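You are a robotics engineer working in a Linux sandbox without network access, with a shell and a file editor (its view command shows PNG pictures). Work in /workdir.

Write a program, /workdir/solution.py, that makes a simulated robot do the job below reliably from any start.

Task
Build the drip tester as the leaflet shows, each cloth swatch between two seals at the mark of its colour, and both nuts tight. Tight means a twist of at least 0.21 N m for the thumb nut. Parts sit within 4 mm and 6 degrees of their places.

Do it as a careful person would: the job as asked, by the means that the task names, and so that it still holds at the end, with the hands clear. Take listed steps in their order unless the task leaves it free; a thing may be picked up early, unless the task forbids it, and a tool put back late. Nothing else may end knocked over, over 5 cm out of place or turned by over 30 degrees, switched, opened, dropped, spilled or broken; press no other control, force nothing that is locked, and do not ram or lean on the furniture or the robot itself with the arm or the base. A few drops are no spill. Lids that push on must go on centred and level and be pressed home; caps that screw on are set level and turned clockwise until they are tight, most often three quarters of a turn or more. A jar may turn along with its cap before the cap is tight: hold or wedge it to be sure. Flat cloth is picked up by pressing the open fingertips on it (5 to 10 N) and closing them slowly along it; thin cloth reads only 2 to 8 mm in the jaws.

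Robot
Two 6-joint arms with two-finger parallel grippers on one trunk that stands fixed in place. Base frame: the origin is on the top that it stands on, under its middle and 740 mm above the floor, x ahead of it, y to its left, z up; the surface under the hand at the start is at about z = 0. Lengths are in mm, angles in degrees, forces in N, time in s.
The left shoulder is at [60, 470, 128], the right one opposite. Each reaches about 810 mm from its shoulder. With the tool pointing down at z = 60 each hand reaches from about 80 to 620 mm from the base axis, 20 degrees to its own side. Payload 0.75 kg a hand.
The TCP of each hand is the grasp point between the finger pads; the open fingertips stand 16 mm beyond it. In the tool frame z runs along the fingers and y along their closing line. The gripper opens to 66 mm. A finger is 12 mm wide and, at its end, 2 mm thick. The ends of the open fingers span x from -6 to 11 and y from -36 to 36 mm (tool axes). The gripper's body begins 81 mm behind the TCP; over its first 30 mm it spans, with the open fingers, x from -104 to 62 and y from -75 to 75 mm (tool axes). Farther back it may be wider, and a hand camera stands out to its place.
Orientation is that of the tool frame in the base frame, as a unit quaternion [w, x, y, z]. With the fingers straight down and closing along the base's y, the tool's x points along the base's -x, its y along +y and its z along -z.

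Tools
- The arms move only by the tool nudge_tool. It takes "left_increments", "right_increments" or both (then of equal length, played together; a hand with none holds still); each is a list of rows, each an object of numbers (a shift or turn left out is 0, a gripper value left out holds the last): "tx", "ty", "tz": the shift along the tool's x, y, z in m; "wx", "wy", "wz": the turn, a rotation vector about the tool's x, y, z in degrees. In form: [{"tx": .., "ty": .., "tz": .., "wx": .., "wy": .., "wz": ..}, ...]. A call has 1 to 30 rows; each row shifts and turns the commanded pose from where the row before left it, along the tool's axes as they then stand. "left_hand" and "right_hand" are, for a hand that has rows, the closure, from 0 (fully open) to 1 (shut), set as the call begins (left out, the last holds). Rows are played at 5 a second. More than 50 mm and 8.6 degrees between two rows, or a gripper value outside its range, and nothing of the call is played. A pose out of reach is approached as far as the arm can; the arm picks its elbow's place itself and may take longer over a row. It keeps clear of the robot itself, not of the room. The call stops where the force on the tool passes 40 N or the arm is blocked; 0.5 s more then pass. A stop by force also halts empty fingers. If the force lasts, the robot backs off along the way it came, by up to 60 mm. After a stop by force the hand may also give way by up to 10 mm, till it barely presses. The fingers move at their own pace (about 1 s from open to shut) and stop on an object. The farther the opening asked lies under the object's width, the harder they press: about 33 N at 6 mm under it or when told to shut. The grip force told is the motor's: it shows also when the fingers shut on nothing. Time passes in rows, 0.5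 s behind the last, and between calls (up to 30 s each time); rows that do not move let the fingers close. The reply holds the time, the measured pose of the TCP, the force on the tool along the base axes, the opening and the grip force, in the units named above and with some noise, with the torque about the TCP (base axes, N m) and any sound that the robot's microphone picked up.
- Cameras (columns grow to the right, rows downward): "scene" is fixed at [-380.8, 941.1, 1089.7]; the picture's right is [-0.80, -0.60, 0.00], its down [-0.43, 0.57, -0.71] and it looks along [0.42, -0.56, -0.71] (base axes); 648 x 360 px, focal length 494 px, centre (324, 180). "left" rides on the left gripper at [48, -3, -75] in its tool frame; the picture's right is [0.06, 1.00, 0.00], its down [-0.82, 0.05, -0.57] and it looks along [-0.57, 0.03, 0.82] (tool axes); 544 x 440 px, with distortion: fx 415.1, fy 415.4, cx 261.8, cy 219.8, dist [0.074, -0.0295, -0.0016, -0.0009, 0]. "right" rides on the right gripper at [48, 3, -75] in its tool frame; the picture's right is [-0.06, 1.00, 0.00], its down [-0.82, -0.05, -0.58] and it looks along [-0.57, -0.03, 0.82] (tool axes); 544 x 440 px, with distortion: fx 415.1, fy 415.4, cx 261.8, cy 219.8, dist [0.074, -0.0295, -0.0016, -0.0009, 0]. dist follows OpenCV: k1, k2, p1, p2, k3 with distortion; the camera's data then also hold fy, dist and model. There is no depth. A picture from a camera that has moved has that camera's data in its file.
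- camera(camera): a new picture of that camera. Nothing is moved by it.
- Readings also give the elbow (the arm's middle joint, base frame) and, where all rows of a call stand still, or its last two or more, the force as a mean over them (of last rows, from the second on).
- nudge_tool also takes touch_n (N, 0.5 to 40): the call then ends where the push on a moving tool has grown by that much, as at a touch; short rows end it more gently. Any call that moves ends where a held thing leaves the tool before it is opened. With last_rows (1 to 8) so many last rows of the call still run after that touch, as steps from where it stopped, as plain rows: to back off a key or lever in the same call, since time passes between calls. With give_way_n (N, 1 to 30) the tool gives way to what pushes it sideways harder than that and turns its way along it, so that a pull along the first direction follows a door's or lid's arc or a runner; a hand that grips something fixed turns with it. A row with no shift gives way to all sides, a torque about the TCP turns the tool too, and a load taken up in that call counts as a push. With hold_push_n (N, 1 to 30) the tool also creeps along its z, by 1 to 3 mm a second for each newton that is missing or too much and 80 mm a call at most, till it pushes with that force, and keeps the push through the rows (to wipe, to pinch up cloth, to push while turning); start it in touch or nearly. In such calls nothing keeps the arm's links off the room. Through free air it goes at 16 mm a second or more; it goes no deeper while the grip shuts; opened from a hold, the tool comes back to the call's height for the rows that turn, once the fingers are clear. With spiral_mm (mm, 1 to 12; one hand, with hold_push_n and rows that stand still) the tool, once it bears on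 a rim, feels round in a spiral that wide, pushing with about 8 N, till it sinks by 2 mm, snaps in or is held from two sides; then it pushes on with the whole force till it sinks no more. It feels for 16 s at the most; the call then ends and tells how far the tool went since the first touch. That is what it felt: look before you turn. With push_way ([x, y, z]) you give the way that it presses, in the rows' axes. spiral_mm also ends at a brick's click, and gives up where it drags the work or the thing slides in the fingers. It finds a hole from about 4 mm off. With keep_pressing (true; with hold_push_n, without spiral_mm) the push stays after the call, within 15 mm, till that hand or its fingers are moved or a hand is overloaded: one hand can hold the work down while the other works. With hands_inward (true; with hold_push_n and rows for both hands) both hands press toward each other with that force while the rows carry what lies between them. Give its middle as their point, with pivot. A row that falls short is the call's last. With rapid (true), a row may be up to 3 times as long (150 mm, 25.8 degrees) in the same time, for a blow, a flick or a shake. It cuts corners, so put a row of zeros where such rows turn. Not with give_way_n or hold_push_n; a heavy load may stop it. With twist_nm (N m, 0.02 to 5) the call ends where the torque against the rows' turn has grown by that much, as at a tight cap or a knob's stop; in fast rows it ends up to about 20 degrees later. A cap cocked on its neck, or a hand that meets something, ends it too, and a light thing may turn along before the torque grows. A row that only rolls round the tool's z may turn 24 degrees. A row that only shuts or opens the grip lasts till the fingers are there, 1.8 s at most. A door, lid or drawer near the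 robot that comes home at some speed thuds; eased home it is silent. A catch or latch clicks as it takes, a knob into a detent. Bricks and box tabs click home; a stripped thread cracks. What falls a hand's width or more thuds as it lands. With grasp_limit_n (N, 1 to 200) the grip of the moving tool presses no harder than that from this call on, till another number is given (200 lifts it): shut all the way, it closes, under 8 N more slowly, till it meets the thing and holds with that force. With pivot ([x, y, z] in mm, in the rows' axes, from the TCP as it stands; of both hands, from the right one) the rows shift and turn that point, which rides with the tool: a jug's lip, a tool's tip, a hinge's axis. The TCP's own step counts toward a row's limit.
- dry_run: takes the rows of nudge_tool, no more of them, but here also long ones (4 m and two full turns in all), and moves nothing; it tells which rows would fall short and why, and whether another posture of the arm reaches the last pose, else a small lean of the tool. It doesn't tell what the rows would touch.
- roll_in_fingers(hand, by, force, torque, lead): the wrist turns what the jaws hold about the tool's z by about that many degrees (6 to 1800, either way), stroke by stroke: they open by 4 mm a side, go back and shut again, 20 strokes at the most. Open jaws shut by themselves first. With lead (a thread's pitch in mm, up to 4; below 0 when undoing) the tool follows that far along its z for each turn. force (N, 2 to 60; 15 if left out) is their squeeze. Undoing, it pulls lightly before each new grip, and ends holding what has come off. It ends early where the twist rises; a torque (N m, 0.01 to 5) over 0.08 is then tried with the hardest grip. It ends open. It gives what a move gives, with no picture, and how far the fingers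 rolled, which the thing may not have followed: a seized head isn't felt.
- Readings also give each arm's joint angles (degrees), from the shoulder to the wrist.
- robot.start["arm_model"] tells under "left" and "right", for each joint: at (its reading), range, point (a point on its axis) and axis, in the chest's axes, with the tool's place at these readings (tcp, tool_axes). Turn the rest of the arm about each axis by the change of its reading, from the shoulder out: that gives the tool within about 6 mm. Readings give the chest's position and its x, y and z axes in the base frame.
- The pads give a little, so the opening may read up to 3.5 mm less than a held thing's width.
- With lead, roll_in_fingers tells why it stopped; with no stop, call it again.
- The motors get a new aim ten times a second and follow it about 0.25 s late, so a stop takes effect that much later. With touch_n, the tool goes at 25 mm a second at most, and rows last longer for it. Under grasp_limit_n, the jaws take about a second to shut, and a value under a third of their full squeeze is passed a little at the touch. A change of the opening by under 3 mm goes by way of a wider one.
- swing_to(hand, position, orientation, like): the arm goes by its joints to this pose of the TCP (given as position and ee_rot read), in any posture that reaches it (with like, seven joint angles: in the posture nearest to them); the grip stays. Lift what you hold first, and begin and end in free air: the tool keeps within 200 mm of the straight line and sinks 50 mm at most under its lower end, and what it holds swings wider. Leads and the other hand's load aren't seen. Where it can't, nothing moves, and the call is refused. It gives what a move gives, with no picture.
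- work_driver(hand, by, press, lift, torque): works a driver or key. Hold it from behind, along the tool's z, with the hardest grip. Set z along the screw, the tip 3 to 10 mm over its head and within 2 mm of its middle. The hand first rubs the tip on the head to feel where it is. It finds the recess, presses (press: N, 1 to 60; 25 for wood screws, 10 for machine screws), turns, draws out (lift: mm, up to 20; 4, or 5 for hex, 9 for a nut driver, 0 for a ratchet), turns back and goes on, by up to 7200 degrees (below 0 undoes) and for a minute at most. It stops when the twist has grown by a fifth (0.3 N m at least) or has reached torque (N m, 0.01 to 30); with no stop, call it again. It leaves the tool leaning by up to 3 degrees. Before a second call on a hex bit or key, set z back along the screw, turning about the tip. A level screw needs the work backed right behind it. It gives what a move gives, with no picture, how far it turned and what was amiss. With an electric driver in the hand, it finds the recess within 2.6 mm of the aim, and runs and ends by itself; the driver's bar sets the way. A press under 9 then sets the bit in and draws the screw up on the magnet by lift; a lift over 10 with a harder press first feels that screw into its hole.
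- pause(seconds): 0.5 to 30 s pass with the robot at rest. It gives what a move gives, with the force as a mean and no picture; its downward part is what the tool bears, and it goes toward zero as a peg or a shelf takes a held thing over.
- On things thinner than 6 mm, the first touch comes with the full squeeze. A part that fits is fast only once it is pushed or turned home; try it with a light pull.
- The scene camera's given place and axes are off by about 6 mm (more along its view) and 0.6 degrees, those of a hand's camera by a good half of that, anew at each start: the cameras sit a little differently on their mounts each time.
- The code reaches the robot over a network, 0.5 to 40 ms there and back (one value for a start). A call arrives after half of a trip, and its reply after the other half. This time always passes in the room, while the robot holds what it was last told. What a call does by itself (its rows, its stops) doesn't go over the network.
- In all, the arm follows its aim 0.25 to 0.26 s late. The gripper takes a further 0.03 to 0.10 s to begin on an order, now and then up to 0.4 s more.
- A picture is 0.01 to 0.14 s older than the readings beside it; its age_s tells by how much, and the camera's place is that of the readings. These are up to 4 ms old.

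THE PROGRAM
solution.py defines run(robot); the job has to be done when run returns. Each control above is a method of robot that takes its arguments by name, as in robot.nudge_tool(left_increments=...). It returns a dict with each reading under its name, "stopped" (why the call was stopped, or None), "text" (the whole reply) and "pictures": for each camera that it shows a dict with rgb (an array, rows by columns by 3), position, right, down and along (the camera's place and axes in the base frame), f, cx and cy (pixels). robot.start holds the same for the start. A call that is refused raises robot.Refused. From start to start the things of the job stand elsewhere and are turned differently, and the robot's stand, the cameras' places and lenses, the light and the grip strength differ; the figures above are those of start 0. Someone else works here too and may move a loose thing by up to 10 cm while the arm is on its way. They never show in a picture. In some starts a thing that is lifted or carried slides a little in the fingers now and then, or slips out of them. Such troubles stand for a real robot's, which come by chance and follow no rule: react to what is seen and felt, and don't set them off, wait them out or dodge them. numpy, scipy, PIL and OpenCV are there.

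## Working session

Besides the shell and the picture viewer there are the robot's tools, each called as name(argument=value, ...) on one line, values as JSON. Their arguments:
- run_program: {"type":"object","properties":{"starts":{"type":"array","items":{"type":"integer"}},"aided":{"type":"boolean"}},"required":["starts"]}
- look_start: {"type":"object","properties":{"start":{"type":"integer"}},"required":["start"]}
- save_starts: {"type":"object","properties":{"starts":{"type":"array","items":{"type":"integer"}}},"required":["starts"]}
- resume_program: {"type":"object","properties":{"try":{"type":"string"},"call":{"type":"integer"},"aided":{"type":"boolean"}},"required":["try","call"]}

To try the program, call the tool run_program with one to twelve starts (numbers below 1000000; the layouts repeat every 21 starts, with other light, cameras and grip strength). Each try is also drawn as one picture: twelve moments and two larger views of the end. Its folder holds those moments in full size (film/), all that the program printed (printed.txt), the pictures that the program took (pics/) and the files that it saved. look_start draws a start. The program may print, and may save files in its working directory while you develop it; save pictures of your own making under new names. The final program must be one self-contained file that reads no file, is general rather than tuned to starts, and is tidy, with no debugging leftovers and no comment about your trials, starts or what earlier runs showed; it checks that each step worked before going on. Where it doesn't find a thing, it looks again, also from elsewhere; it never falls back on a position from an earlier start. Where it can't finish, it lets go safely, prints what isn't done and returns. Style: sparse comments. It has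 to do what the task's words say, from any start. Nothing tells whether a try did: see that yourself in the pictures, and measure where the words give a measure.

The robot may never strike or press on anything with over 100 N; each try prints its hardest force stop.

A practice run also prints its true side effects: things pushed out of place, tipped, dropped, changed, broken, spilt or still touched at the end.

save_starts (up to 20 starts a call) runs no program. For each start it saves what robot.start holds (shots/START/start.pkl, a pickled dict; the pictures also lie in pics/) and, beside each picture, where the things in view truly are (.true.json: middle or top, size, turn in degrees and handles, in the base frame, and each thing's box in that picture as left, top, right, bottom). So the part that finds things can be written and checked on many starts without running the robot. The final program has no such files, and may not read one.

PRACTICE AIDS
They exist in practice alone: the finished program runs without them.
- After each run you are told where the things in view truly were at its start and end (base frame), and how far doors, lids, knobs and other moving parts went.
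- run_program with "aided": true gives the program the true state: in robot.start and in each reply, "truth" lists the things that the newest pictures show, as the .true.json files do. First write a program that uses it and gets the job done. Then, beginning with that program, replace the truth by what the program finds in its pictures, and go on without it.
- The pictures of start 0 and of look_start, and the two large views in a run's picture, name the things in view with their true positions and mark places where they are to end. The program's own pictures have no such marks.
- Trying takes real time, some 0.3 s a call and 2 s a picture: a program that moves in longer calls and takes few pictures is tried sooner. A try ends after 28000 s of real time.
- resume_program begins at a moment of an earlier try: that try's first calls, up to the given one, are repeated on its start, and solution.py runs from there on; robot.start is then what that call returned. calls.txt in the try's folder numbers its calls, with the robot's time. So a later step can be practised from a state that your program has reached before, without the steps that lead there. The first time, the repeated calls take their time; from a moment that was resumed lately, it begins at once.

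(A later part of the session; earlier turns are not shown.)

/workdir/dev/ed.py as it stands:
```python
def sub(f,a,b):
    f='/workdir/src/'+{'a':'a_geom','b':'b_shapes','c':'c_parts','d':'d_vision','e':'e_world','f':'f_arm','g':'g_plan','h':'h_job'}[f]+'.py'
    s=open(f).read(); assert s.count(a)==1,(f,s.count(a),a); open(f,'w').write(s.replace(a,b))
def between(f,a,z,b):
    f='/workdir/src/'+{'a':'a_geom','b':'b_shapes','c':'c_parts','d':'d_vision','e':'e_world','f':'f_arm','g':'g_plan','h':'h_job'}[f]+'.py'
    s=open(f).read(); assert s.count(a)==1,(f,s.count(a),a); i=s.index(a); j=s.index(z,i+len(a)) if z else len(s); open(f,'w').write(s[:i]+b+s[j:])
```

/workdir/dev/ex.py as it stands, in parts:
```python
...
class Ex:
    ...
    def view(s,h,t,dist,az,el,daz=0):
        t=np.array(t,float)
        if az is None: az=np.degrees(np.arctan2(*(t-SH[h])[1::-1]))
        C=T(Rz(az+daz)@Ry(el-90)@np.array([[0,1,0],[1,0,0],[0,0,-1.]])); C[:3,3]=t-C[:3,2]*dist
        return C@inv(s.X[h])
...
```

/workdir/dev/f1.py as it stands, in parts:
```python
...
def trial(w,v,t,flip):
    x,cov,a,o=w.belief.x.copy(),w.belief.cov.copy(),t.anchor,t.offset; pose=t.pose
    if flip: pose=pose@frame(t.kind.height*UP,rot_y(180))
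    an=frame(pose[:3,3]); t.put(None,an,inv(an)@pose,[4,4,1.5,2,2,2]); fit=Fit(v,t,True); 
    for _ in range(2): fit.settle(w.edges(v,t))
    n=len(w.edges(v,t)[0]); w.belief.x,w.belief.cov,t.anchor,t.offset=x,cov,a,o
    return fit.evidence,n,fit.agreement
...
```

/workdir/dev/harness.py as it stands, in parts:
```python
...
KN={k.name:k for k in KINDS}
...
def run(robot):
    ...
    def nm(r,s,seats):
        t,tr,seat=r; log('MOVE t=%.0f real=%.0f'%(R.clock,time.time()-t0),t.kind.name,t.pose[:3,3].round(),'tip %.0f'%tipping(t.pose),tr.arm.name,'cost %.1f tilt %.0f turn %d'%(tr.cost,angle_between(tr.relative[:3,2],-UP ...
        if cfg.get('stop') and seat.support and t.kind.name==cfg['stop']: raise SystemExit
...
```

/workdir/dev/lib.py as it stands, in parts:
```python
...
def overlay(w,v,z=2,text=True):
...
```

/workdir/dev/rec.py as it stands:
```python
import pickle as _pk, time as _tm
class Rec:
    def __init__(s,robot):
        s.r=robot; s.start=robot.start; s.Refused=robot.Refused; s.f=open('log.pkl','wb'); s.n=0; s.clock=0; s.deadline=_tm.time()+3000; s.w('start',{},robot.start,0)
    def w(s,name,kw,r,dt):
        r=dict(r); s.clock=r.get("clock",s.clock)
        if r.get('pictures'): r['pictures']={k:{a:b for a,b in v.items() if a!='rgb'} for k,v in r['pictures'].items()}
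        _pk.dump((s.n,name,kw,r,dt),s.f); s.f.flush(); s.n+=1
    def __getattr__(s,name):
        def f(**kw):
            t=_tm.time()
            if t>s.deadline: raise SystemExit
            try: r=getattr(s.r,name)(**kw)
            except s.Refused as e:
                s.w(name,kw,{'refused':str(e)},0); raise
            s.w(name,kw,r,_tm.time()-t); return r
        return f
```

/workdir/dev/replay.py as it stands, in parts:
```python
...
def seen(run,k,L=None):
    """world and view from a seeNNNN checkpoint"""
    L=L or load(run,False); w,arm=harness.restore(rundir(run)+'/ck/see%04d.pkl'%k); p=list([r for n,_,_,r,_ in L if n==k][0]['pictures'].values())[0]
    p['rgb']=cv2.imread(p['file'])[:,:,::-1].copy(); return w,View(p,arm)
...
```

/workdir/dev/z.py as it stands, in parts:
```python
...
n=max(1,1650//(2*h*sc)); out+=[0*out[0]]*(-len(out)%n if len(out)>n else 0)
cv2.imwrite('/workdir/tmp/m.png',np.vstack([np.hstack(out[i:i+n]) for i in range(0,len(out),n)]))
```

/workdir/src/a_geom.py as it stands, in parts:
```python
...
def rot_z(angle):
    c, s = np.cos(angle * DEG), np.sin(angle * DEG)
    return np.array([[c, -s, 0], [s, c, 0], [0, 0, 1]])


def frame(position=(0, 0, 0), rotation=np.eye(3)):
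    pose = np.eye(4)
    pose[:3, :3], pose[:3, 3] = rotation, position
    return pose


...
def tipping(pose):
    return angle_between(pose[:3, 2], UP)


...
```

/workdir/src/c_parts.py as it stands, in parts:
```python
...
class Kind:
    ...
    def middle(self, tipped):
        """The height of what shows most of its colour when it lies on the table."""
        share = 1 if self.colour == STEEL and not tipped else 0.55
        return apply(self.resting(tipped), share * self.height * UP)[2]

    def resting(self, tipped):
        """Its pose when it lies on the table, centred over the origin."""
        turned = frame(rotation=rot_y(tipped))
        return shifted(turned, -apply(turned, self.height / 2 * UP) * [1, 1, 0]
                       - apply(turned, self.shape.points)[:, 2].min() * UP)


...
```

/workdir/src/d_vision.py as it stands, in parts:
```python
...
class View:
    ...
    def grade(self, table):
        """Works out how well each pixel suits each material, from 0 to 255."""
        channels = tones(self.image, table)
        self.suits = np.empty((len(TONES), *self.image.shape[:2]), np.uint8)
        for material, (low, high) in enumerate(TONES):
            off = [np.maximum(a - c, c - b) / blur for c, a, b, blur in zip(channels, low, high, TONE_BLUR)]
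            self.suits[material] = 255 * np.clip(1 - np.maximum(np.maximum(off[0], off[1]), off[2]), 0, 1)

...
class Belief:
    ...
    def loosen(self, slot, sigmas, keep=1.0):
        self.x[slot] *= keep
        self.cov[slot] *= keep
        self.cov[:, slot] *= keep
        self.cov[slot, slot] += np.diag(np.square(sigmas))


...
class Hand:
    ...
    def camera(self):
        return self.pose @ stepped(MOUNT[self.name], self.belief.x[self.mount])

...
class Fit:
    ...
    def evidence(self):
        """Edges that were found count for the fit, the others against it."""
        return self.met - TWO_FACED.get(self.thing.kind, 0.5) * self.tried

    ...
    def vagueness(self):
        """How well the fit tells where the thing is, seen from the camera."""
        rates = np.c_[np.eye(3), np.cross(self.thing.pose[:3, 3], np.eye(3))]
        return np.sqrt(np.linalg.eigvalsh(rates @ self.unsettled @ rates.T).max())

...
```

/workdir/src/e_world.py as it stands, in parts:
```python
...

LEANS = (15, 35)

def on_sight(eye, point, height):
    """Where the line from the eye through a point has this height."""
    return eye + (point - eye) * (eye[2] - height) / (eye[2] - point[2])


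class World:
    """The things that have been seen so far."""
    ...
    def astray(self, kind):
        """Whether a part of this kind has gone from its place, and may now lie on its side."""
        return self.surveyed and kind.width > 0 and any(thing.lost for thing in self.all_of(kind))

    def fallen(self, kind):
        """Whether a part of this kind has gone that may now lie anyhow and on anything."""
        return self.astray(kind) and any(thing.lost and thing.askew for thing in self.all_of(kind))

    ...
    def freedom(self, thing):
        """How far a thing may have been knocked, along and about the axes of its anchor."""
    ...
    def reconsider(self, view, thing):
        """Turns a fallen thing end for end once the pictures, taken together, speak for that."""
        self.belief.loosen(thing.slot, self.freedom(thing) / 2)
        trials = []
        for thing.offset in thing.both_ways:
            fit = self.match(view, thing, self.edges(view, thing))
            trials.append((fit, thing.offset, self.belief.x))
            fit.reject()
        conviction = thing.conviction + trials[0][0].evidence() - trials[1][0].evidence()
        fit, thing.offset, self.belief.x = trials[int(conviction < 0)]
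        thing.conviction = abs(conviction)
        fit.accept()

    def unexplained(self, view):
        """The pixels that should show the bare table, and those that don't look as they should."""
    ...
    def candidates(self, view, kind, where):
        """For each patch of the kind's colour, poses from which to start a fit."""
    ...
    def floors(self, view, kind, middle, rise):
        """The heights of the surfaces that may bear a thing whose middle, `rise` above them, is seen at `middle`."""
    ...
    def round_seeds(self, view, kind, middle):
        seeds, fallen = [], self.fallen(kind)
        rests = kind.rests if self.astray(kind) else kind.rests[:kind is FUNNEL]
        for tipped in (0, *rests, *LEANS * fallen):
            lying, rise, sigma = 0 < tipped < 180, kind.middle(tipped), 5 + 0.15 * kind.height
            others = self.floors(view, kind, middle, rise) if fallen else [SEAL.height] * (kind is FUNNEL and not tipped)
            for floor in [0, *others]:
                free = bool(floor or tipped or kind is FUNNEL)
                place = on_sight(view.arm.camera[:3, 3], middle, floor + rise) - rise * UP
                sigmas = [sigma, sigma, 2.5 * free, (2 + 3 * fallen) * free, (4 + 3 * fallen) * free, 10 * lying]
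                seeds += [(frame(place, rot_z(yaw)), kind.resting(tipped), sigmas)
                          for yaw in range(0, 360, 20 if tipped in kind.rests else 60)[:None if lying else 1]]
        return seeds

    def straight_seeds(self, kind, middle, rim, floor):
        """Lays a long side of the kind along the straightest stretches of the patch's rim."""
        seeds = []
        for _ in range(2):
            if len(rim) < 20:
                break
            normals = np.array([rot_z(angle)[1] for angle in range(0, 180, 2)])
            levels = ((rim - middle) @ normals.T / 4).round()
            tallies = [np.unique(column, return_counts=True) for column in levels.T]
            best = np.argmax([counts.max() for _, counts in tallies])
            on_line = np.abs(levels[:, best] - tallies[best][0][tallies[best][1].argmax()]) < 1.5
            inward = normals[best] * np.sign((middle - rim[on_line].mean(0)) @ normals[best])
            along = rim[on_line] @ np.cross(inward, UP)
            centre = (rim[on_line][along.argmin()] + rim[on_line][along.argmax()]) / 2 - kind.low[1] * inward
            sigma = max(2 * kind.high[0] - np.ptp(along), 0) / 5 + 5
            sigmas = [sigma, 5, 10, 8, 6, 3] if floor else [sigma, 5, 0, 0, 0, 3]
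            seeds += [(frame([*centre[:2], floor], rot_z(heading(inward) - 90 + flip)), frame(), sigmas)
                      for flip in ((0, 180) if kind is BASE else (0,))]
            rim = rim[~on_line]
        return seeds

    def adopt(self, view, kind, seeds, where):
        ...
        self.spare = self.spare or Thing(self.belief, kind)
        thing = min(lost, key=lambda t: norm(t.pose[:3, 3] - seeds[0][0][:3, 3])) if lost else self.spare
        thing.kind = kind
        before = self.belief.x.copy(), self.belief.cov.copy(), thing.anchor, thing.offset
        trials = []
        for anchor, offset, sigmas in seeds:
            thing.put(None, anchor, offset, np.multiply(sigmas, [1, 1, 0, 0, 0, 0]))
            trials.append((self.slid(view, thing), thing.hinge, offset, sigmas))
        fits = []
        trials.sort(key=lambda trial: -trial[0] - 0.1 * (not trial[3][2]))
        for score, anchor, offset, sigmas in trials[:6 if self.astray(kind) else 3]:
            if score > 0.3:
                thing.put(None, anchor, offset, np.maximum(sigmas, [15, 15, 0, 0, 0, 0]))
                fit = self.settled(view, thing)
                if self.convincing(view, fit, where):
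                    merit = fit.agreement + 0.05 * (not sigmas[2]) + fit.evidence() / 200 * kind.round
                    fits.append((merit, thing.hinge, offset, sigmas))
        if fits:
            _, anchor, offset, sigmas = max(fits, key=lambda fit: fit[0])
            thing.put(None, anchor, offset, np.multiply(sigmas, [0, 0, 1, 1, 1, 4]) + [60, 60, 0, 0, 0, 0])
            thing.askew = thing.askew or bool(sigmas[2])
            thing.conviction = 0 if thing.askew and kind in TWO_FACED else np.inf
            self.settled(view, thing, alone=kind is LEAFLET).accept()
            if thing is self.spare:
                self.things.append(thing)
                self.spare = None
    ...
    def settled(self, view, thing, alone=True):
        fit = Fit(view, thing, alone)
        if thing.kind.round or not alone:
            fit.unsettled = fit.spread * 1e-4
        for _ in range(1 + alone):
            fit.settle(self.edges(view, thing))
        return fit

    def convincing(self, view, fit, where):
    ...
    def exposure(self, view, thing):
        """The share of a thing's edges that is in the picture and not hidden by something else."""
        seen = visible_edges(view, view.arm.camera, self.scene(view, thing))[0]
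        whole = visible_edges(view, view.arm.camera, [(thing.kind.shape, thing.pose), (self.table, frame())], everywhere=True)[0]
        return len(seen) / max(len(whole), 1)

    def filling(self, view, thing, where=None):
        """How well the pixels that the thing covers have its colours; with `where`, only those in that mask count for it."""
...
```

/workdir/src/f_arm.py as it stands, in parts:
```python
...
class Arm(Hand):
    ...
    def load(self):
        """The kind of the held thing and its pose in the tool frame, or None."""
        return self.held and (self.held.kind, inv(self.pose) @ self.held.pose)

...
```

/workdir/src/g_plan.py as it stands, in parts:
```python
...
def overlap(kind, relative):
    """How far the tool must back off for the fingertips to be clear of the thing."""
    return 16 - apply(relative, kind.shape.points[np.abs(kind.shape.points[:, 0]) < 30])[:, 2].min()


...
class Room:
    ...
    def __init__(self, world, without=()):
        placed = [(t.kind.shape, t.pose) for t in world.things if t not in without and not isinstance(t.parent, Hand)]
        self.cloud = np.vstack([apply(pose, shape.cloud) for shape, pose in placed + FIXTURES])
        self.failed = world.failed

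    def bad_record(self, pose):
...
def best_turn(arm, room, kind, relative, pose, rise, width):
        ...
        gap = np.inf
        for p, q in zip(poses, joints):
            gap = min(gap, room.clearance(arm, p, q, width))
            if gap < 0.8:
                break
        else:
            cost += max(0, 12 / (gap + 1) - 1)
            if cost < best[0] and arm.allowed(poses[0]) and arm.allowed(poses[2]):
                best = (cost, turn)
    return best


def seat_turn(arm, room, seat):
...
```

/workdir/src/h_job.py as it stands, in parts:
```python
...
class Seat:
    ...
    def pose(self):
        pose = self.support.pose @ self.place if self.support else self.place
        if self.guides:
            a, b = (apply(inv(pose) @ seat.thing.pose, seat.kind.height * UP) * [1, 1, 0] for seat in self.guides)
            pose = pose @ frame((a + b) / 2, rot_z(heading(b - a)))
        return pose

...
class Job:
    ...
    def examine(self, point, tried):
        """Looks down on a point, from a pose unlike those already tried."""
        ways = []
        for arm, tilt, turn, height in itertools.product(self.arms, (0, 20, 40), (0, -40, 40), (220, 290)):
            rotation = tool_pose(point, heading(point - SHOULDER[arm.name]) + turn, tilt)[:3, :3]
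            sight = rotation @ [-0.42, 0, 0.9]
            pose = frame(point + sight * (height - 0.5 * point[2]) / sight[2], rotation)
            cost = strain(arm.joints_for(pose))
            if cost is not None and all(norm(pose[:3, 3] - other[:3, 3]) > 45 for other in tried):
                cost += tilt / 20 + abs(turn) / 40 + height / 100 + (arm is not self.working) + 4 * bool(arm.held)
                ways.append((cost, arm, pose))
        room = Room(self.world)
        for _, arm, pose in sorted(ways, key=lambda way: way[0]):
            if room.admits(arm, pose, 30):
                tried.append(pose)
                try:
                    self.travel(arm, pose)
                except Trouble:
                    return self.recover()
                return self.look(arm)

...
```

```bash
cd /workdir/dev && python - <<'E'
from ed import *
sub('g','''    ways = []
    away = overlap(kind, relative) + HOVER
''','''    key = (arm, rise, width, *relative.round(2).ravel(), *pose.round(2).ravel())
    if key in room.turns:
        return room.turns[key]
    ways, away = [], overlap(kind, relative) + HOVER
''')
sub('g','''                best = (cost, turn)
    return best
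''','''                best = (cost, turn)
    room.turns[key] = best
    return best
''')
sub('g','''        self.failed = world.failed
''','''        self.failed, self.turns = world.failed, {}
''')
E
cat > d1.py <<'E'
# replay see checkpoints: d1.py run call...
from replay import *
ims=[]; run=None
for a in sys.argv[1:]:
    if '_' in a: run=a; L=load(run,False); continue
    w,v=seen(run,int(a),L); lost=[t for t in w.things if t.lost]; t0=time.time()
    conv=World.convincing
    def c2(s,view,fit,where):
        r=conv(s,view,fit,where); t=fit.thing
        if os.environ.get('V') and fit.agreement>float(os.environ['V']): print('     ',t.kind.name,t.pose[:3,3].round(),'tip %.0f ag %.2f n %d vag %.1f expo %.2f fill %.2f new %.2f ev %.0f'%(tipping(t.pose),fit.agreement,fit.count,fit.vagueness(),s.exposure(view,t),s.filling(view,t),s.filling(view,t,where),fit.evidence()),r)
        return r
    World.convincing=c2; w.see(v); World.convincing=conv
    print(run,a,'%.1fs'%(time.time()-t0),[(t.kind.name,t.pose[:3,3].round(),'tip %.0f'%tipping(t.pose),'lost' if t.lost else '%.2f'%t.agreement) for t in lost])
    v.grade(v.arm.table); ims.append(cv2.resize(overlay(w,v),None,fx=.5,fy=.5,interpolation=cv2.INTER_AREA)); cv2.putText(ims[-1],run+' '+a,(2,16),0,.55,(0,0,255),1)
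ims+=[0*ims[0]]*(-len(ims)%3 if len(ims)>3 else 0)
cv2.imwrite('/workdir/tmp/m.png',np.vstack([np.hstack(ims[i:i+3]) for i in range(0,len(ims),3)]))
E
cd ..; export OMP_NUM_THREADS=1 OPENBLAS_NUM_THREADS=1; V=0.4 python dev/d1.py 18_48 95 97 18_44 175 18_49 369 18_50 272 18_43 607
```

```text
18_48 95 1.1s [('sleeve', array([ 301., -165.,    0.]), 'tip 0', 'lost')]
      sleeve [384. -18.  11.] tip 95 ag 0.81 n 58 vag 2.8 expo 0.99 fill 0.87 new 0.87 ev 12 True
      sleeve [394.  -4.   5.] tip 32 ag 0.77 n 22 vag 2.7 expo 0.89 fill 0.92 new 0.00 ev -2 False
      sleeve [405. -63.   7.] tip 84 ag 0.86 n 57 vag 2.3 expo 0.99 fill 0.89 new 0.89 ev 20 True
      sleeve [403. -63.   8.] tip 86 ag 0.55 n 58 vag 2.3 expo 0.98 fill 0.81 new 0.81 ev 0 False
18_48 97 1.0s [('sleeve', array([405., -65.,   5.]), 'tip 85', '0.90')]
      cup [267. 400.   0.] tip 0 ag 0.52 n 25 vag 0.4 expo 1.00 fill 0.94 new 0.94 ev 1 False
      cup [250. 409.  20.] tip 89 ag 1.00 n 39 vag 1.0 expo 1.00 fill 0.93 new 0.93 ev 55 True
      cup [283. 396.  21.] tip 91 ag 1.00 n 40 vag 1.2 expo 1.00 fill 0.94 new 0.94 ev 54 True
      cup [262. 401.   3.] tip 7 ag 0.60 n 25 vag 1.9 expo 1.00 fill 0.94 new 0.94 ev 3 True
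      cup [268. 400.  34.] tip 175 ag 0.68 n 25 vag 1.9 expo 1.00 fill 0.95 new 0.95 ev 13 True
      cup [263. 407.   5.] tip 14 ag 0.56 n 25 vag 2.0 expo 1.00 fill 0.93 new 0.93 ev 7 False
18_44 175 0.8s [('cup', array([250., 409.,  20.]), 'tip 89', '1.00'), ('nut', array([ 351., -378.,   -0.]), 'tip 0', 'lost')]
      nut [153.  79.   2.] tip 34 ag 1.00 n 45 vag 2.0 expo 1.00 fill 0.89 new 0.89 ev 6 True
      nut [150.  78.  -1.] tip 12 ag 0.92 n 48 vag 1.8 expo 1.00 fill 0.88 new 0.88 ev 4 True
      nut [145.  80.  -0.] tip 16 ag 1.00 n 46 vag 1.9 expo 1.00 fill 0.89 new 0.89 ev 7 True
      nut [148.  81.   0.] tip 13 ag 1.00 n 45 vag 1.9 expo 1.00 fill 0.90 new 0.90 ev 14 True
      nut [142.  79.   3.] tip 34 ag 1.00 n 45 vag 2.0 expo 1.00 fill 0.89 new 0.89 ev 7 True
      nut [147.  81.   0.] tip 13 ag 1.00 n 46 vag 1.9 expo 1.00 fill 0.90 new 0.90 ev 13 True
18_49 369 1.1s [('nut', array([148.,  80.,  -1.]), 'tip 13', '1.00')]
      tube [ 239. -237.    0.] tip 0 ag 0.97 n 40 vag 0.7 expo 0.30 fill 0.89 new 0.74 ev 19 False
      tube [ 223. -359.   16.] tip 91 ag 0.49 n 79 vag 7.6 expo 0.81 fill 0.93 new 0.85 ev 2 False
      tube [ 208. -465.   17.] tip 91 ag 0.46 n 78 vag 8.2 expo 0.80 fill 0.91 new 0.83 ev -16 False
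      tube [ 243. -449.   15.] tip 90 ag 0.54 n 46 vag 7.7 expo 0.42 fill 0.39 new 0.35 ev 2 False
      tube [ 124. -434.   14.] tip 90 ag 0.56 n 66 vag 7.6 expo 0.55 fill 0.38 new 0.35 ev 4 False
      tube [ 239. -237.    0.] tip 0 ag 0.97 n 40 vag 0.7 expo 0.30 fill 0.88 new 0.73 ev 19 False
      tube [ 229. -314.   17.] tip 92 ag 0.61 n 49 vag 5.6 expo 0.48 fill 0.75 new 0.58 ev 2 False
18_50 272 1.1s [('tube', array([ 239., -237.,    0.]), 'tip 0', 'lost')]
      tube [157. -91.   8.] tip 34 ag 0.77 n 66 vag 1.9 expo 0.61 fill 0.92 new 0.92 ev 22 True
      tube [ 244. -161.   16.] tip 91 ag 0.98 n 65 vag 2.0 expo 0.65 fill 0.93 new 0.93 ev 32 True
      tube [149. -87.  14.] tip 89 ag 0.98 n 65 vag 1.6 expo 0.65 fill 0.93 new 0.93 ev 32 True
      tube [ 398. -223.   16.] tip 91 ag 1.00 n 41 vag 2.3 expo 0.56 fill 0.95 new 0.95 ev 30 True
      tube [ 324. -128.   15.] tip 90 ag 0.97 n 40 vag 1.9 expo 0.56 fill 0.94 new 0.94 ev 29 True
      tube [ 334. -134.   10.] tip 37 ag 0.71 n 49 vag 3.1 expo 0.32 fill 0.89 new 0.89 ev 10 False
      tube [ 400. -222.   15.] tip 90 ag 1.00 n 37 vag 2.4 expo 0.56 fill 0.95 new 0.95 ev 30 True
      tube [ 325. -128.   14.] tip 90 ag 1.00 n 37 vag 2.0 expo 0.55 fill 0.96 new 0.96 ev 28 True
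18_43 607 1.9s [('tube', array([ 398., -223.,   16.]), 'tip 91', '1.00')]
```

View /workdir/tmp/m.png

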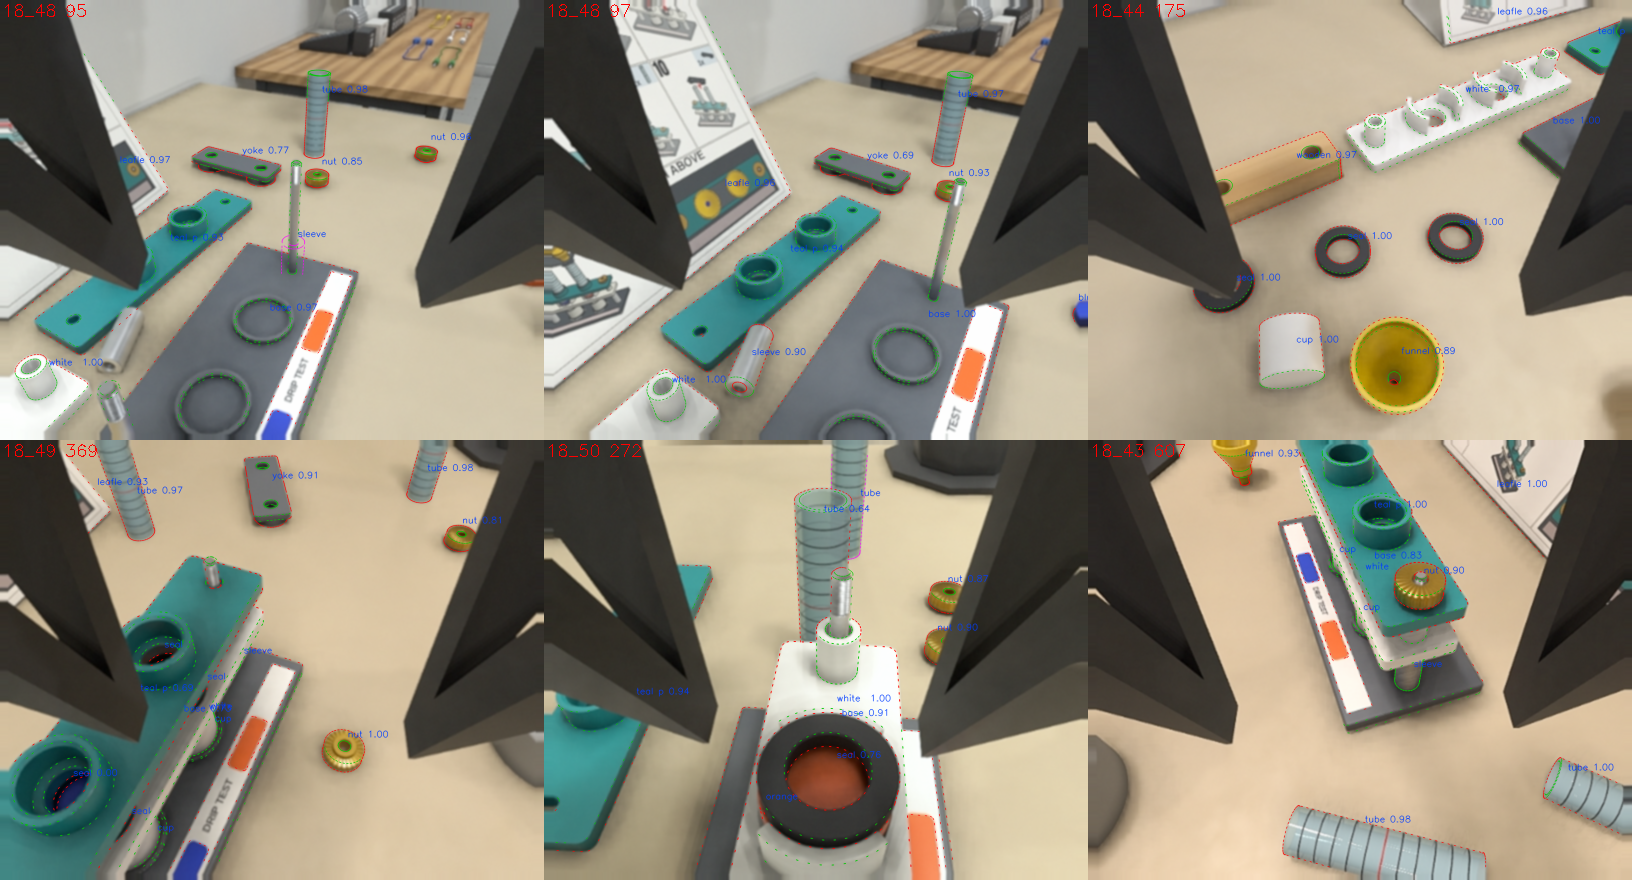

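```bash
cd /workdir/dev && python - <<'E'
from ed import *
sub('e','LEANS = (15, 35)','LEANS = (15, 35, 75)')
sub('e','''        self.belief.loosen(thing.slot, self.freedom(thing) / 2)
        trials = []''','''        self.belief.loosen(thing.slot, self.freedom(thing) * [0.5, 0.5, 0, 0, 0, 0.5])
        trials = []''')
between('e','        for tipped in (0, *rests, *LEANS * fallen):','    def straight_seeds(','''        for tipped in (0, *rests, *LEANS * fallen):
            sideways, rise, sigma = 0 < tipped < 180, kind.middle(tipped), 5 + 0.15 * kind.height
            others = self.floors(view, kind, middle, rise) if fallen else [SEAL.height] * (kind is FUNNEL and not tipped)
            for floor in [0, *others]:
                free = 1 if floor or tipped in LEANS or kind is FUNNEL else 0.1 * bool(tipped)
                place = on_sight(view.arm.camera[:3, 3], middle, floor + rise) - rise * UP
                sigmas = [sigma, sigma, 2.5 * free, (2 + 3 * fallen) * free, (4 + 3 * fallen) * free, 10 * sideways]
                seeds += [(frame(place, rot_z(yaw)), kind.resting(tipped), sigmas)
                          for yaw in range(0, 360, 20 if tipped > 45 else 60)[:None if sideways else 1]]
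        return seeds

''')
between('e','        fits = []\n','        if fits:','''        fits, families = [], collections.Counter()
        for score, anchor, offset, sigmas in sorted(trials, key=lambda trial: -trial[0] - 0.1 * (trial[3][2] < 1)):
            family = round(tipping(offset)), round(anchor[2, 3])
            if score > 0.3 and families[family] < 3 - self.fallen(kind) and families.total() < 3 + 9 * self.astray(kind):
                families[family] += 1
                thing.put(None, anchor, offset, np.maximum(sigmas, [15, 15, 0, 0, 0, 0]))
                fit = self.settled(view, thing)
                if self.convincing(view, fit, where):
                    merit = fit.agreement + 0.1 * (sigmas[2] < 1) + fit.evidence() / 200 * kind.round
                    fits.append((merit, thing.hinge, offset, sigmas))
''')
E
cd ..; export OMP_NUM_THREADS=1 OPENBLAS_NUM_THREADS=1; V=0.6 python dev/d1.py 18_48 95 97 18_44 175 18_49 369 18_43 607 | cut -c1-150; cat > dev/d2.py <<'E'
# show the masks used by discovery: d2.py run call kind
from replay import *
w,v=seen(sys.argv[1],int(sys.argv[2])); kind=harness.KN[sys.argv[3]]
def disc(s,view,kinds):
    bare,odd=s.unexplained(view); im=np.clip(view.image[:,:,::-1],0,255).astype(np.uint8); m=np.dstack([bare*90,odd*255,((view.suits[kind.colour]>128)&(bare|odd))*255]).astype(np.uint8)
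    cv2.imwrite('/workdir/tmp/m.png',cv2.resize(np.hstack([cv2.rotate(a,cv2.ROTATE_180) for a in (im,m)]),None,fx=1.4,fy=1.4))
    for seeds in s.candidates(view,kind,bare|odd): print(len(seeds),seeds[0][0][:3,3] if seeds else '')
World.discover=disc; w.see(v)
E
python dev/d2.py 18_48 95 sleeve
```

```text
      sleeve [405. -61.  10.] tip 90 ag 0.72 n 58 vag 0.4 expo 0.99 fill 0.84 new 0.84 ev 22 True
      sleeve [384. -16.  10.] tip 90 ag 0.67 n 58 vag 0.5 expo 0.99 fill 0.84 new 0.84 ev 20 True
      sleeve [401. -58.   9.] tip 82 ag 0.81 n 57 vag 2.5 expo 0.96 fill 0.87 new 0.87 ev 23 True
18_48 95 1.6s [('sleeve', array([402., -63.,  10.]), 'tip 89', '0.90')]
      sleeve [407. -63.  10.] tip 90 ag 0.60 n 58 vag 0.4 expo 0.98 fill 0.85 new 0.85 ev 4 True
      sleeve [401. -57.   9.] tip 80 ag 0.79 n 58 vag 2.4 expo 0.98 fill 0.89 new 0.89 ev 26 True
      sleeve [394.  -4.   5.] tip 32 ag 0.77 n 22 vag 2.7 expo 0.89 fill 0.92 new 0.00 ev -2 False
18_48 97 1.4s [('sleeve', array([402., -60.,   8.]), 'tip 84', '0.86')]
      cup [250. 409.  20.] tip 90 ag 1.00 n 38 vag 0.3 expo 1.00 fill 0.93 new 0.93 ev 55 True
      cup [284. 396.  20.] tip 90 ag 1.00 n 39 vag 0.3 expo 1.00 fill 0.93 new 0.93 ev 56 True
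      cup [282. 397.  22.] tip 86 ag 1.00 n 38 vag 1.3 expo 1.00 fill 0.92 new 0.92 ev 49 True
      cup [249. 409.  21.] tip 89 ag 1.00 n 40 vag 1.0 expo 1.00 fill 0.94 new 0.94 ev 55 True
      cup [256. 409.   9.] tip 30 ag 0.73 n 22 vag 2.3 expo 1.00 fill 0.94 new 0.94 ev 11 True
      cup [252. 403.  10.] tip 31 ag 0.70 n 23 vag 2.5 expo 1.00 fill 0.96 new 0.96 ev -6 True
18_44 175 1.2s [('cup', array([284., 396.,  20.]), 'tip 90', '1.00'), ('nut', array([ 351., -378.,   -0.]), 'tip 0', 'lost')]
      nut [153.  79.   2.] tip 34 ag 1.00 n 45 vag 2.0 expo 1.00 fill 0.89 new 0.89 ev 6 True
      nut [150.  78.  -1.] tip 12 ag 0.92 n 48 vag 1.8 expo 1.00 fill 0.88 new 0.88 ev 4 True
      nut [145.  80.  -0.] tip 16 ag 1.00 n 46 vag 1.9 expo 1.00 fill 0.89 new 0.89 ev 7 True
      nut [142.  79.   3.] tip 34 ag 1.00 n 45 vag 2.0 expo 1.00 fill 0.89 new 0.89 ev 7 True
      nut [148.  77.  15.] tip 180 ag 0.88 n 51 vag 0.3 expo 1.00 fill 0.90 new 0.90 ev 24 True
      nut [148.  79.  -0.] tip 0 ag 0.88 n 51 vag 0.2 expo 1.00 fill 0.86 new 0.86 ev 9 True
      nut [147.  72.   9.] tip 65 ag 1.00 n 44 vag 2.0 expo 1.00 fill 0.89 new 0.89 ev 11 True
      nut [149.  72.   9.] tip 64 ag 0.98 n 44 vag 2.0 expo 1.00 fill 0.88 new 0.88 ev 8 True
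      nut [146.  71.  15.] tip 90 ag 0.64 n 47 vag 0.4 expo 1.00 fill 0.91 new 0.91 ev -3 True
      nut [150.  70.  15.] tip 90 ag 0.75 n 48 vag 0.4 expo 1.00 fill 0.93 new 0.93 ev -1 True
18_49 369 1.5s [('nut', array([148.,  77.,  15.]), 'tip 180', '0.88')]
      tube [ 244. -161.   15.] tip 90 ag 0.98 n 65 vag 0.7 expo 0.65 fill 0.93 new 0.93 ev 32 True
      tube [149. -87.  15.] tip 90 ag 0.98 n 65 vag 0.7 expo 0.65 fill 0.93 new 0.93 ev 32 True
      tube [157. -91.   8.] tip 34 ag 0.77 n 66 vag 1.9 expo 0.61 fill 0.92 new 0.92 ev 22 True
      tube [151. -89.  19.] tip 81 ag 0.89 n 62 vag 2.1 expo 0.63 fill 0.91 new 0.91 ev 24 True
      tube [ 398. -222.   15.] tip 90 ag 1.00 n 43 vag 0.9 expo 0.56 fill 0.95 new 0.95 ev 32 True
      tube [ 325. -128.   15.] tip 90 ag 1.00 n 43 vag 0.6 expo 0.56 fill 0.95 new 0.95 ev 30 True
      tube [ 326. -127.   11.] tip 73 ag 0.98 n 41 vag 2.4 expo 0.41 fill 0.94 new 0.94 ev 20 True
      tube [ 333. -133.   10.] tip 37 ag 0.79 n 48 vag 3.0 expo 0.32 fill 0.87 new 0.87 ev 14 False
      tube [ 232. -148.    4.] tip 14 ag 0.69 n 35 vag 10.7 expo 0.20 fill 0.74 new 0.00 ev 5 False
      tube [ 329. -132.   14.] tip 45 ag 0.72 n 40 vag 3.2 expo 0.28 fill 0.92 new 0.92 ev 9 False
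18_43 607 2.6s [('tube', array([ 398., -223.,   16.]), 'tip 90', '1.00')]
62 [366.99 -20.03   0.  ]
```

View /workdir/tmp/m.png

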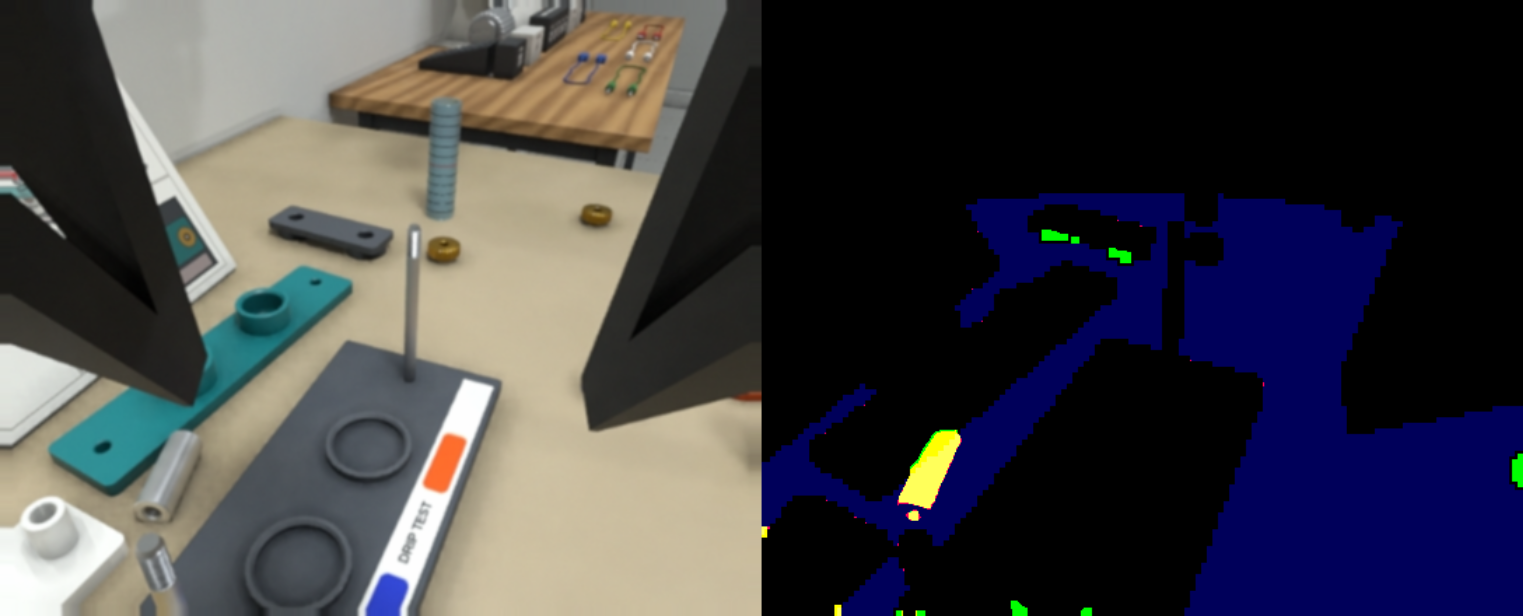

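```bash
cd /workdir; wc -l src/*.py; cat dev/harness.py; cat dev/cfg.json; cat solution.py
```

```text
   171 src/a_geom.py
   163 src/b_shapes.py
   115 src/c_parts.py
   348 src/d_vision.py
   360 src/e_world.py
   184 src/f_arm.py
   205 src/g_plan.py
   515 src/h_job.py
  2061 total
"""dev wrapper: logging, overlays, checkpoints. config in /workdir/dev/cfg.json"""
import json,os,io,traceback,functools,random
import lib
from lib import *
from rec import Rec
KN={k.name:k for k in KINDS}
class P(pickle.Pickler):
    def persistent_id(s,o):
        if isinstance(o,Kind): return o.name
        if isinstance(o,Rec): return 'robot'
    def reducer_override(s,o):
        if isinstance(o,View):
            d=dict(o.__dict__,image=None,suits=None); return (object.__new__,(View,),d)
        return NotImplemented
class U(pickle.Unpickler):
    robot=None
    def persistent_load(s,i): return s.robot if i=='robot' else KN[i]
def restore(f,robot=None):
    u=U(open(f,'rb')); u.robot=robot; return u.load()
def run(robot):
    cfg=json.load(open('/workdir/dev/cfg.json')); cv2.setNumThreads(1)
    R=Rec(robot); out=open('trace.txt','w'); t0=time.time(); os.makedirs('ov',exist_ok=True); os.makedirs('ck',exist_ok=True)
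    R.deadline=t0+cfg.get('limit',2400)
    if cfg.get('resume'):
        job=restore(cfg['resume'],R); R.n=job._n
        for a in job.arms: a.read(robot.start) if a.name+'_position' in robot.start else 0
    else: job=Job(R)
    def log(*a): print('%4d'%(R.n-1),*a,file=out,flush=True)
    lib.log=log
    def wrap_(cls,name,after=None,before=None):
        f=getattr(cls,name)
        @functools.wraps(f)
        def g(s,*a,**k):
            if before: before(s,*a,**k)
            r=f(s,*a,**k)
            if after: after(r,s,*a,**k)
            return r
        setattr(cls,name,g)
    def ck(s,*a):
        s._n=R.n; P(open('ck/%04d.pkl'%(R.n-1),'wb')).dump(s)
    def nm(r,s,seats):
        t,tr,seat=r; log('MOVE t=%.0f real=%.0f'%(R.clock,time.time()-t0),t.kind.name,t.pose[:3,3].round(),'tip %.0f'%tipping(t.pose),tr.arm.name,'cost %.1f tilt %.0f turn %d'%(tr.cost,angle_between(tr.relative[:3,2],-UP),tr.turn),'->',seat.support.kind.name if seat.support else 'table',seat.place[:3,3])
        if cfg.get('stop') and seat.support and t.kind.name==cfg['stop']: raise SystemExit
    wrap_(Job,'next_move',nm); wrap_(Job,'advance',None,lambda s,*a,**k:ck(s))
    def seen(r,w,v,*a):
        if not w.surveyed: return
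        h=v.arm.held
        log('  look',' '.join('%s:%.2f%s'%(t.kind.name[:4],t.agreement,'?'*t.lost) for t in w.things if t.agreement is not None and (t.parent or t.agreement<.6 or t.kind is BASE or norm(t.pose[:3,3]-v.arm.pose[:3,3])<110)),('held '+str(w.belief.x[h.slot])) if h else '','B',*[b.pose[:2,3].round(1) for b in w.all_of(BASE)])
        cv2.imwrite('ov/%04d.jpg'%(R.n-1),overlay(w,v),[cv2.IMWRITE_JPEG_QUALITY,88])
    def pre(w,v,*a):
        if w.surveyed and (cfg.get('keep') or w.missing()): P(open('ck/see%04d.pkl'%(R.n-1),'wb')).dump((w,v.arm))
    wrap_(World,'see',seen,pre)
    def ad(r,w,v,kind,*a):
        if r and w.surveyed: log('  FOUND',kind.name,[(t.pose[:3,3].round(),'tip %.0f'%tipping(t.pose),'%.2f'%t.agreement) for t in w.all_of(kind) if t.agreement is not None and not t.parent])
    wrap_(World,'adopt',ad)
    def fol(r,a,path,*x,**k):
        if job.steps is None: return
        g=a.pose_at(path[-1]); log('  %s to'%a.name[0],g[:3,3].round(1),'miss',a.miss(g,PAD).round(1),'F',a.force.round())
    wrap_(Arm,'follow',fol)
    wrap_(Arm,'jaws',lambda r,a,w,**k:log('  jaws',w,'->',a.width,a.stopped or ''))
    for n in ('pick','place','release','park','recover','examine','screw_down','put_down','peek'):
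        wrap_(Job,n,None,lambda s,*a,n=n,**k:log(' '+n))
    wrap_(Job,'release',lambda r,s,arm,seat,*a:log('  SEATED',seat.thing and step_between(seat.pose,seat.thing.pose).round(1),seat.thing and seat.thing.agreement))
    ti=Trouble.__init__
    nt=[0]; nd=[0]
    def tinit(s,*a):
        log('TROUBLE',*a); Exception.__init__(s,*a); nt[0]+=1
        if nt[0]>cfg.get('troubles',10)+nd[0]: raise SystemExit
    Trouble.__init__=tinit
    # practice drops: open the jaws during a carry
    drops=cfg.get('drops',{}); rng=random.Random(str(robot.start.get('left_position'))+str(cfg.get('seed',0))); armed=[0]; had=collections.Counter()
    def picked(r,s,thing,tr):
        n=thing.kind.name; armed[0]=had[n]<cfg.get('each',1) and rng.random()<drops.get(n,drops.get('all',0))
    wrap_(Job,'pick',picked)
    send=Arm.send
    def send2(a,steps,**o):
        if not(armed[0] and a.held and len(steps)>6): return send(a,steps,**o)
        armed[0]=0; nd[0]+=1; had[a.held.kind.name]+=1; k=rng.randint(1,min(len(steps)-2,15)); send(a,steps[:k])
        if a.stopped: return
        send(a,steps[k:k+5],**a.closure(a.held.kind.width+7)); a.jaws(0); log('DROP',a.held.kind.name,k,len(steps),a.held.pose[:3,3].round()); a.forget_aim(); a.stopped='dropped'
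    Arm.send=send2
    try:
        if cfg.get('exec'): exec(open(cfg['exec']).read(),dict(globals(),job=job,robot=R,log=log,t0=t0))
        else:
            try: job.build()
            except (Defeat,Trouble) as e: log('DEFEAT',e); print('defeat',str(e)[:100])
            job.withdraw()
    except SystemExit: log('exit')
    except Exception:
        log('CRASH',traceback.format_exc()); print(traceback.format_exc()[-300:])
    ck(job); log('END t=%.0f real=%.0f'%(R.clock,time.time()-t0)); print('real %.0f'%(time.time()-t0),'troubles',nt[0],'drops',nd[0],'open',[x.kind.name for st in job.steps or [] for x in st if not x.done][:2])
{"limit":2400,"troubles":8}
import sys; sys.path.insert(0,'/workdir/dev')
from harness import run
```

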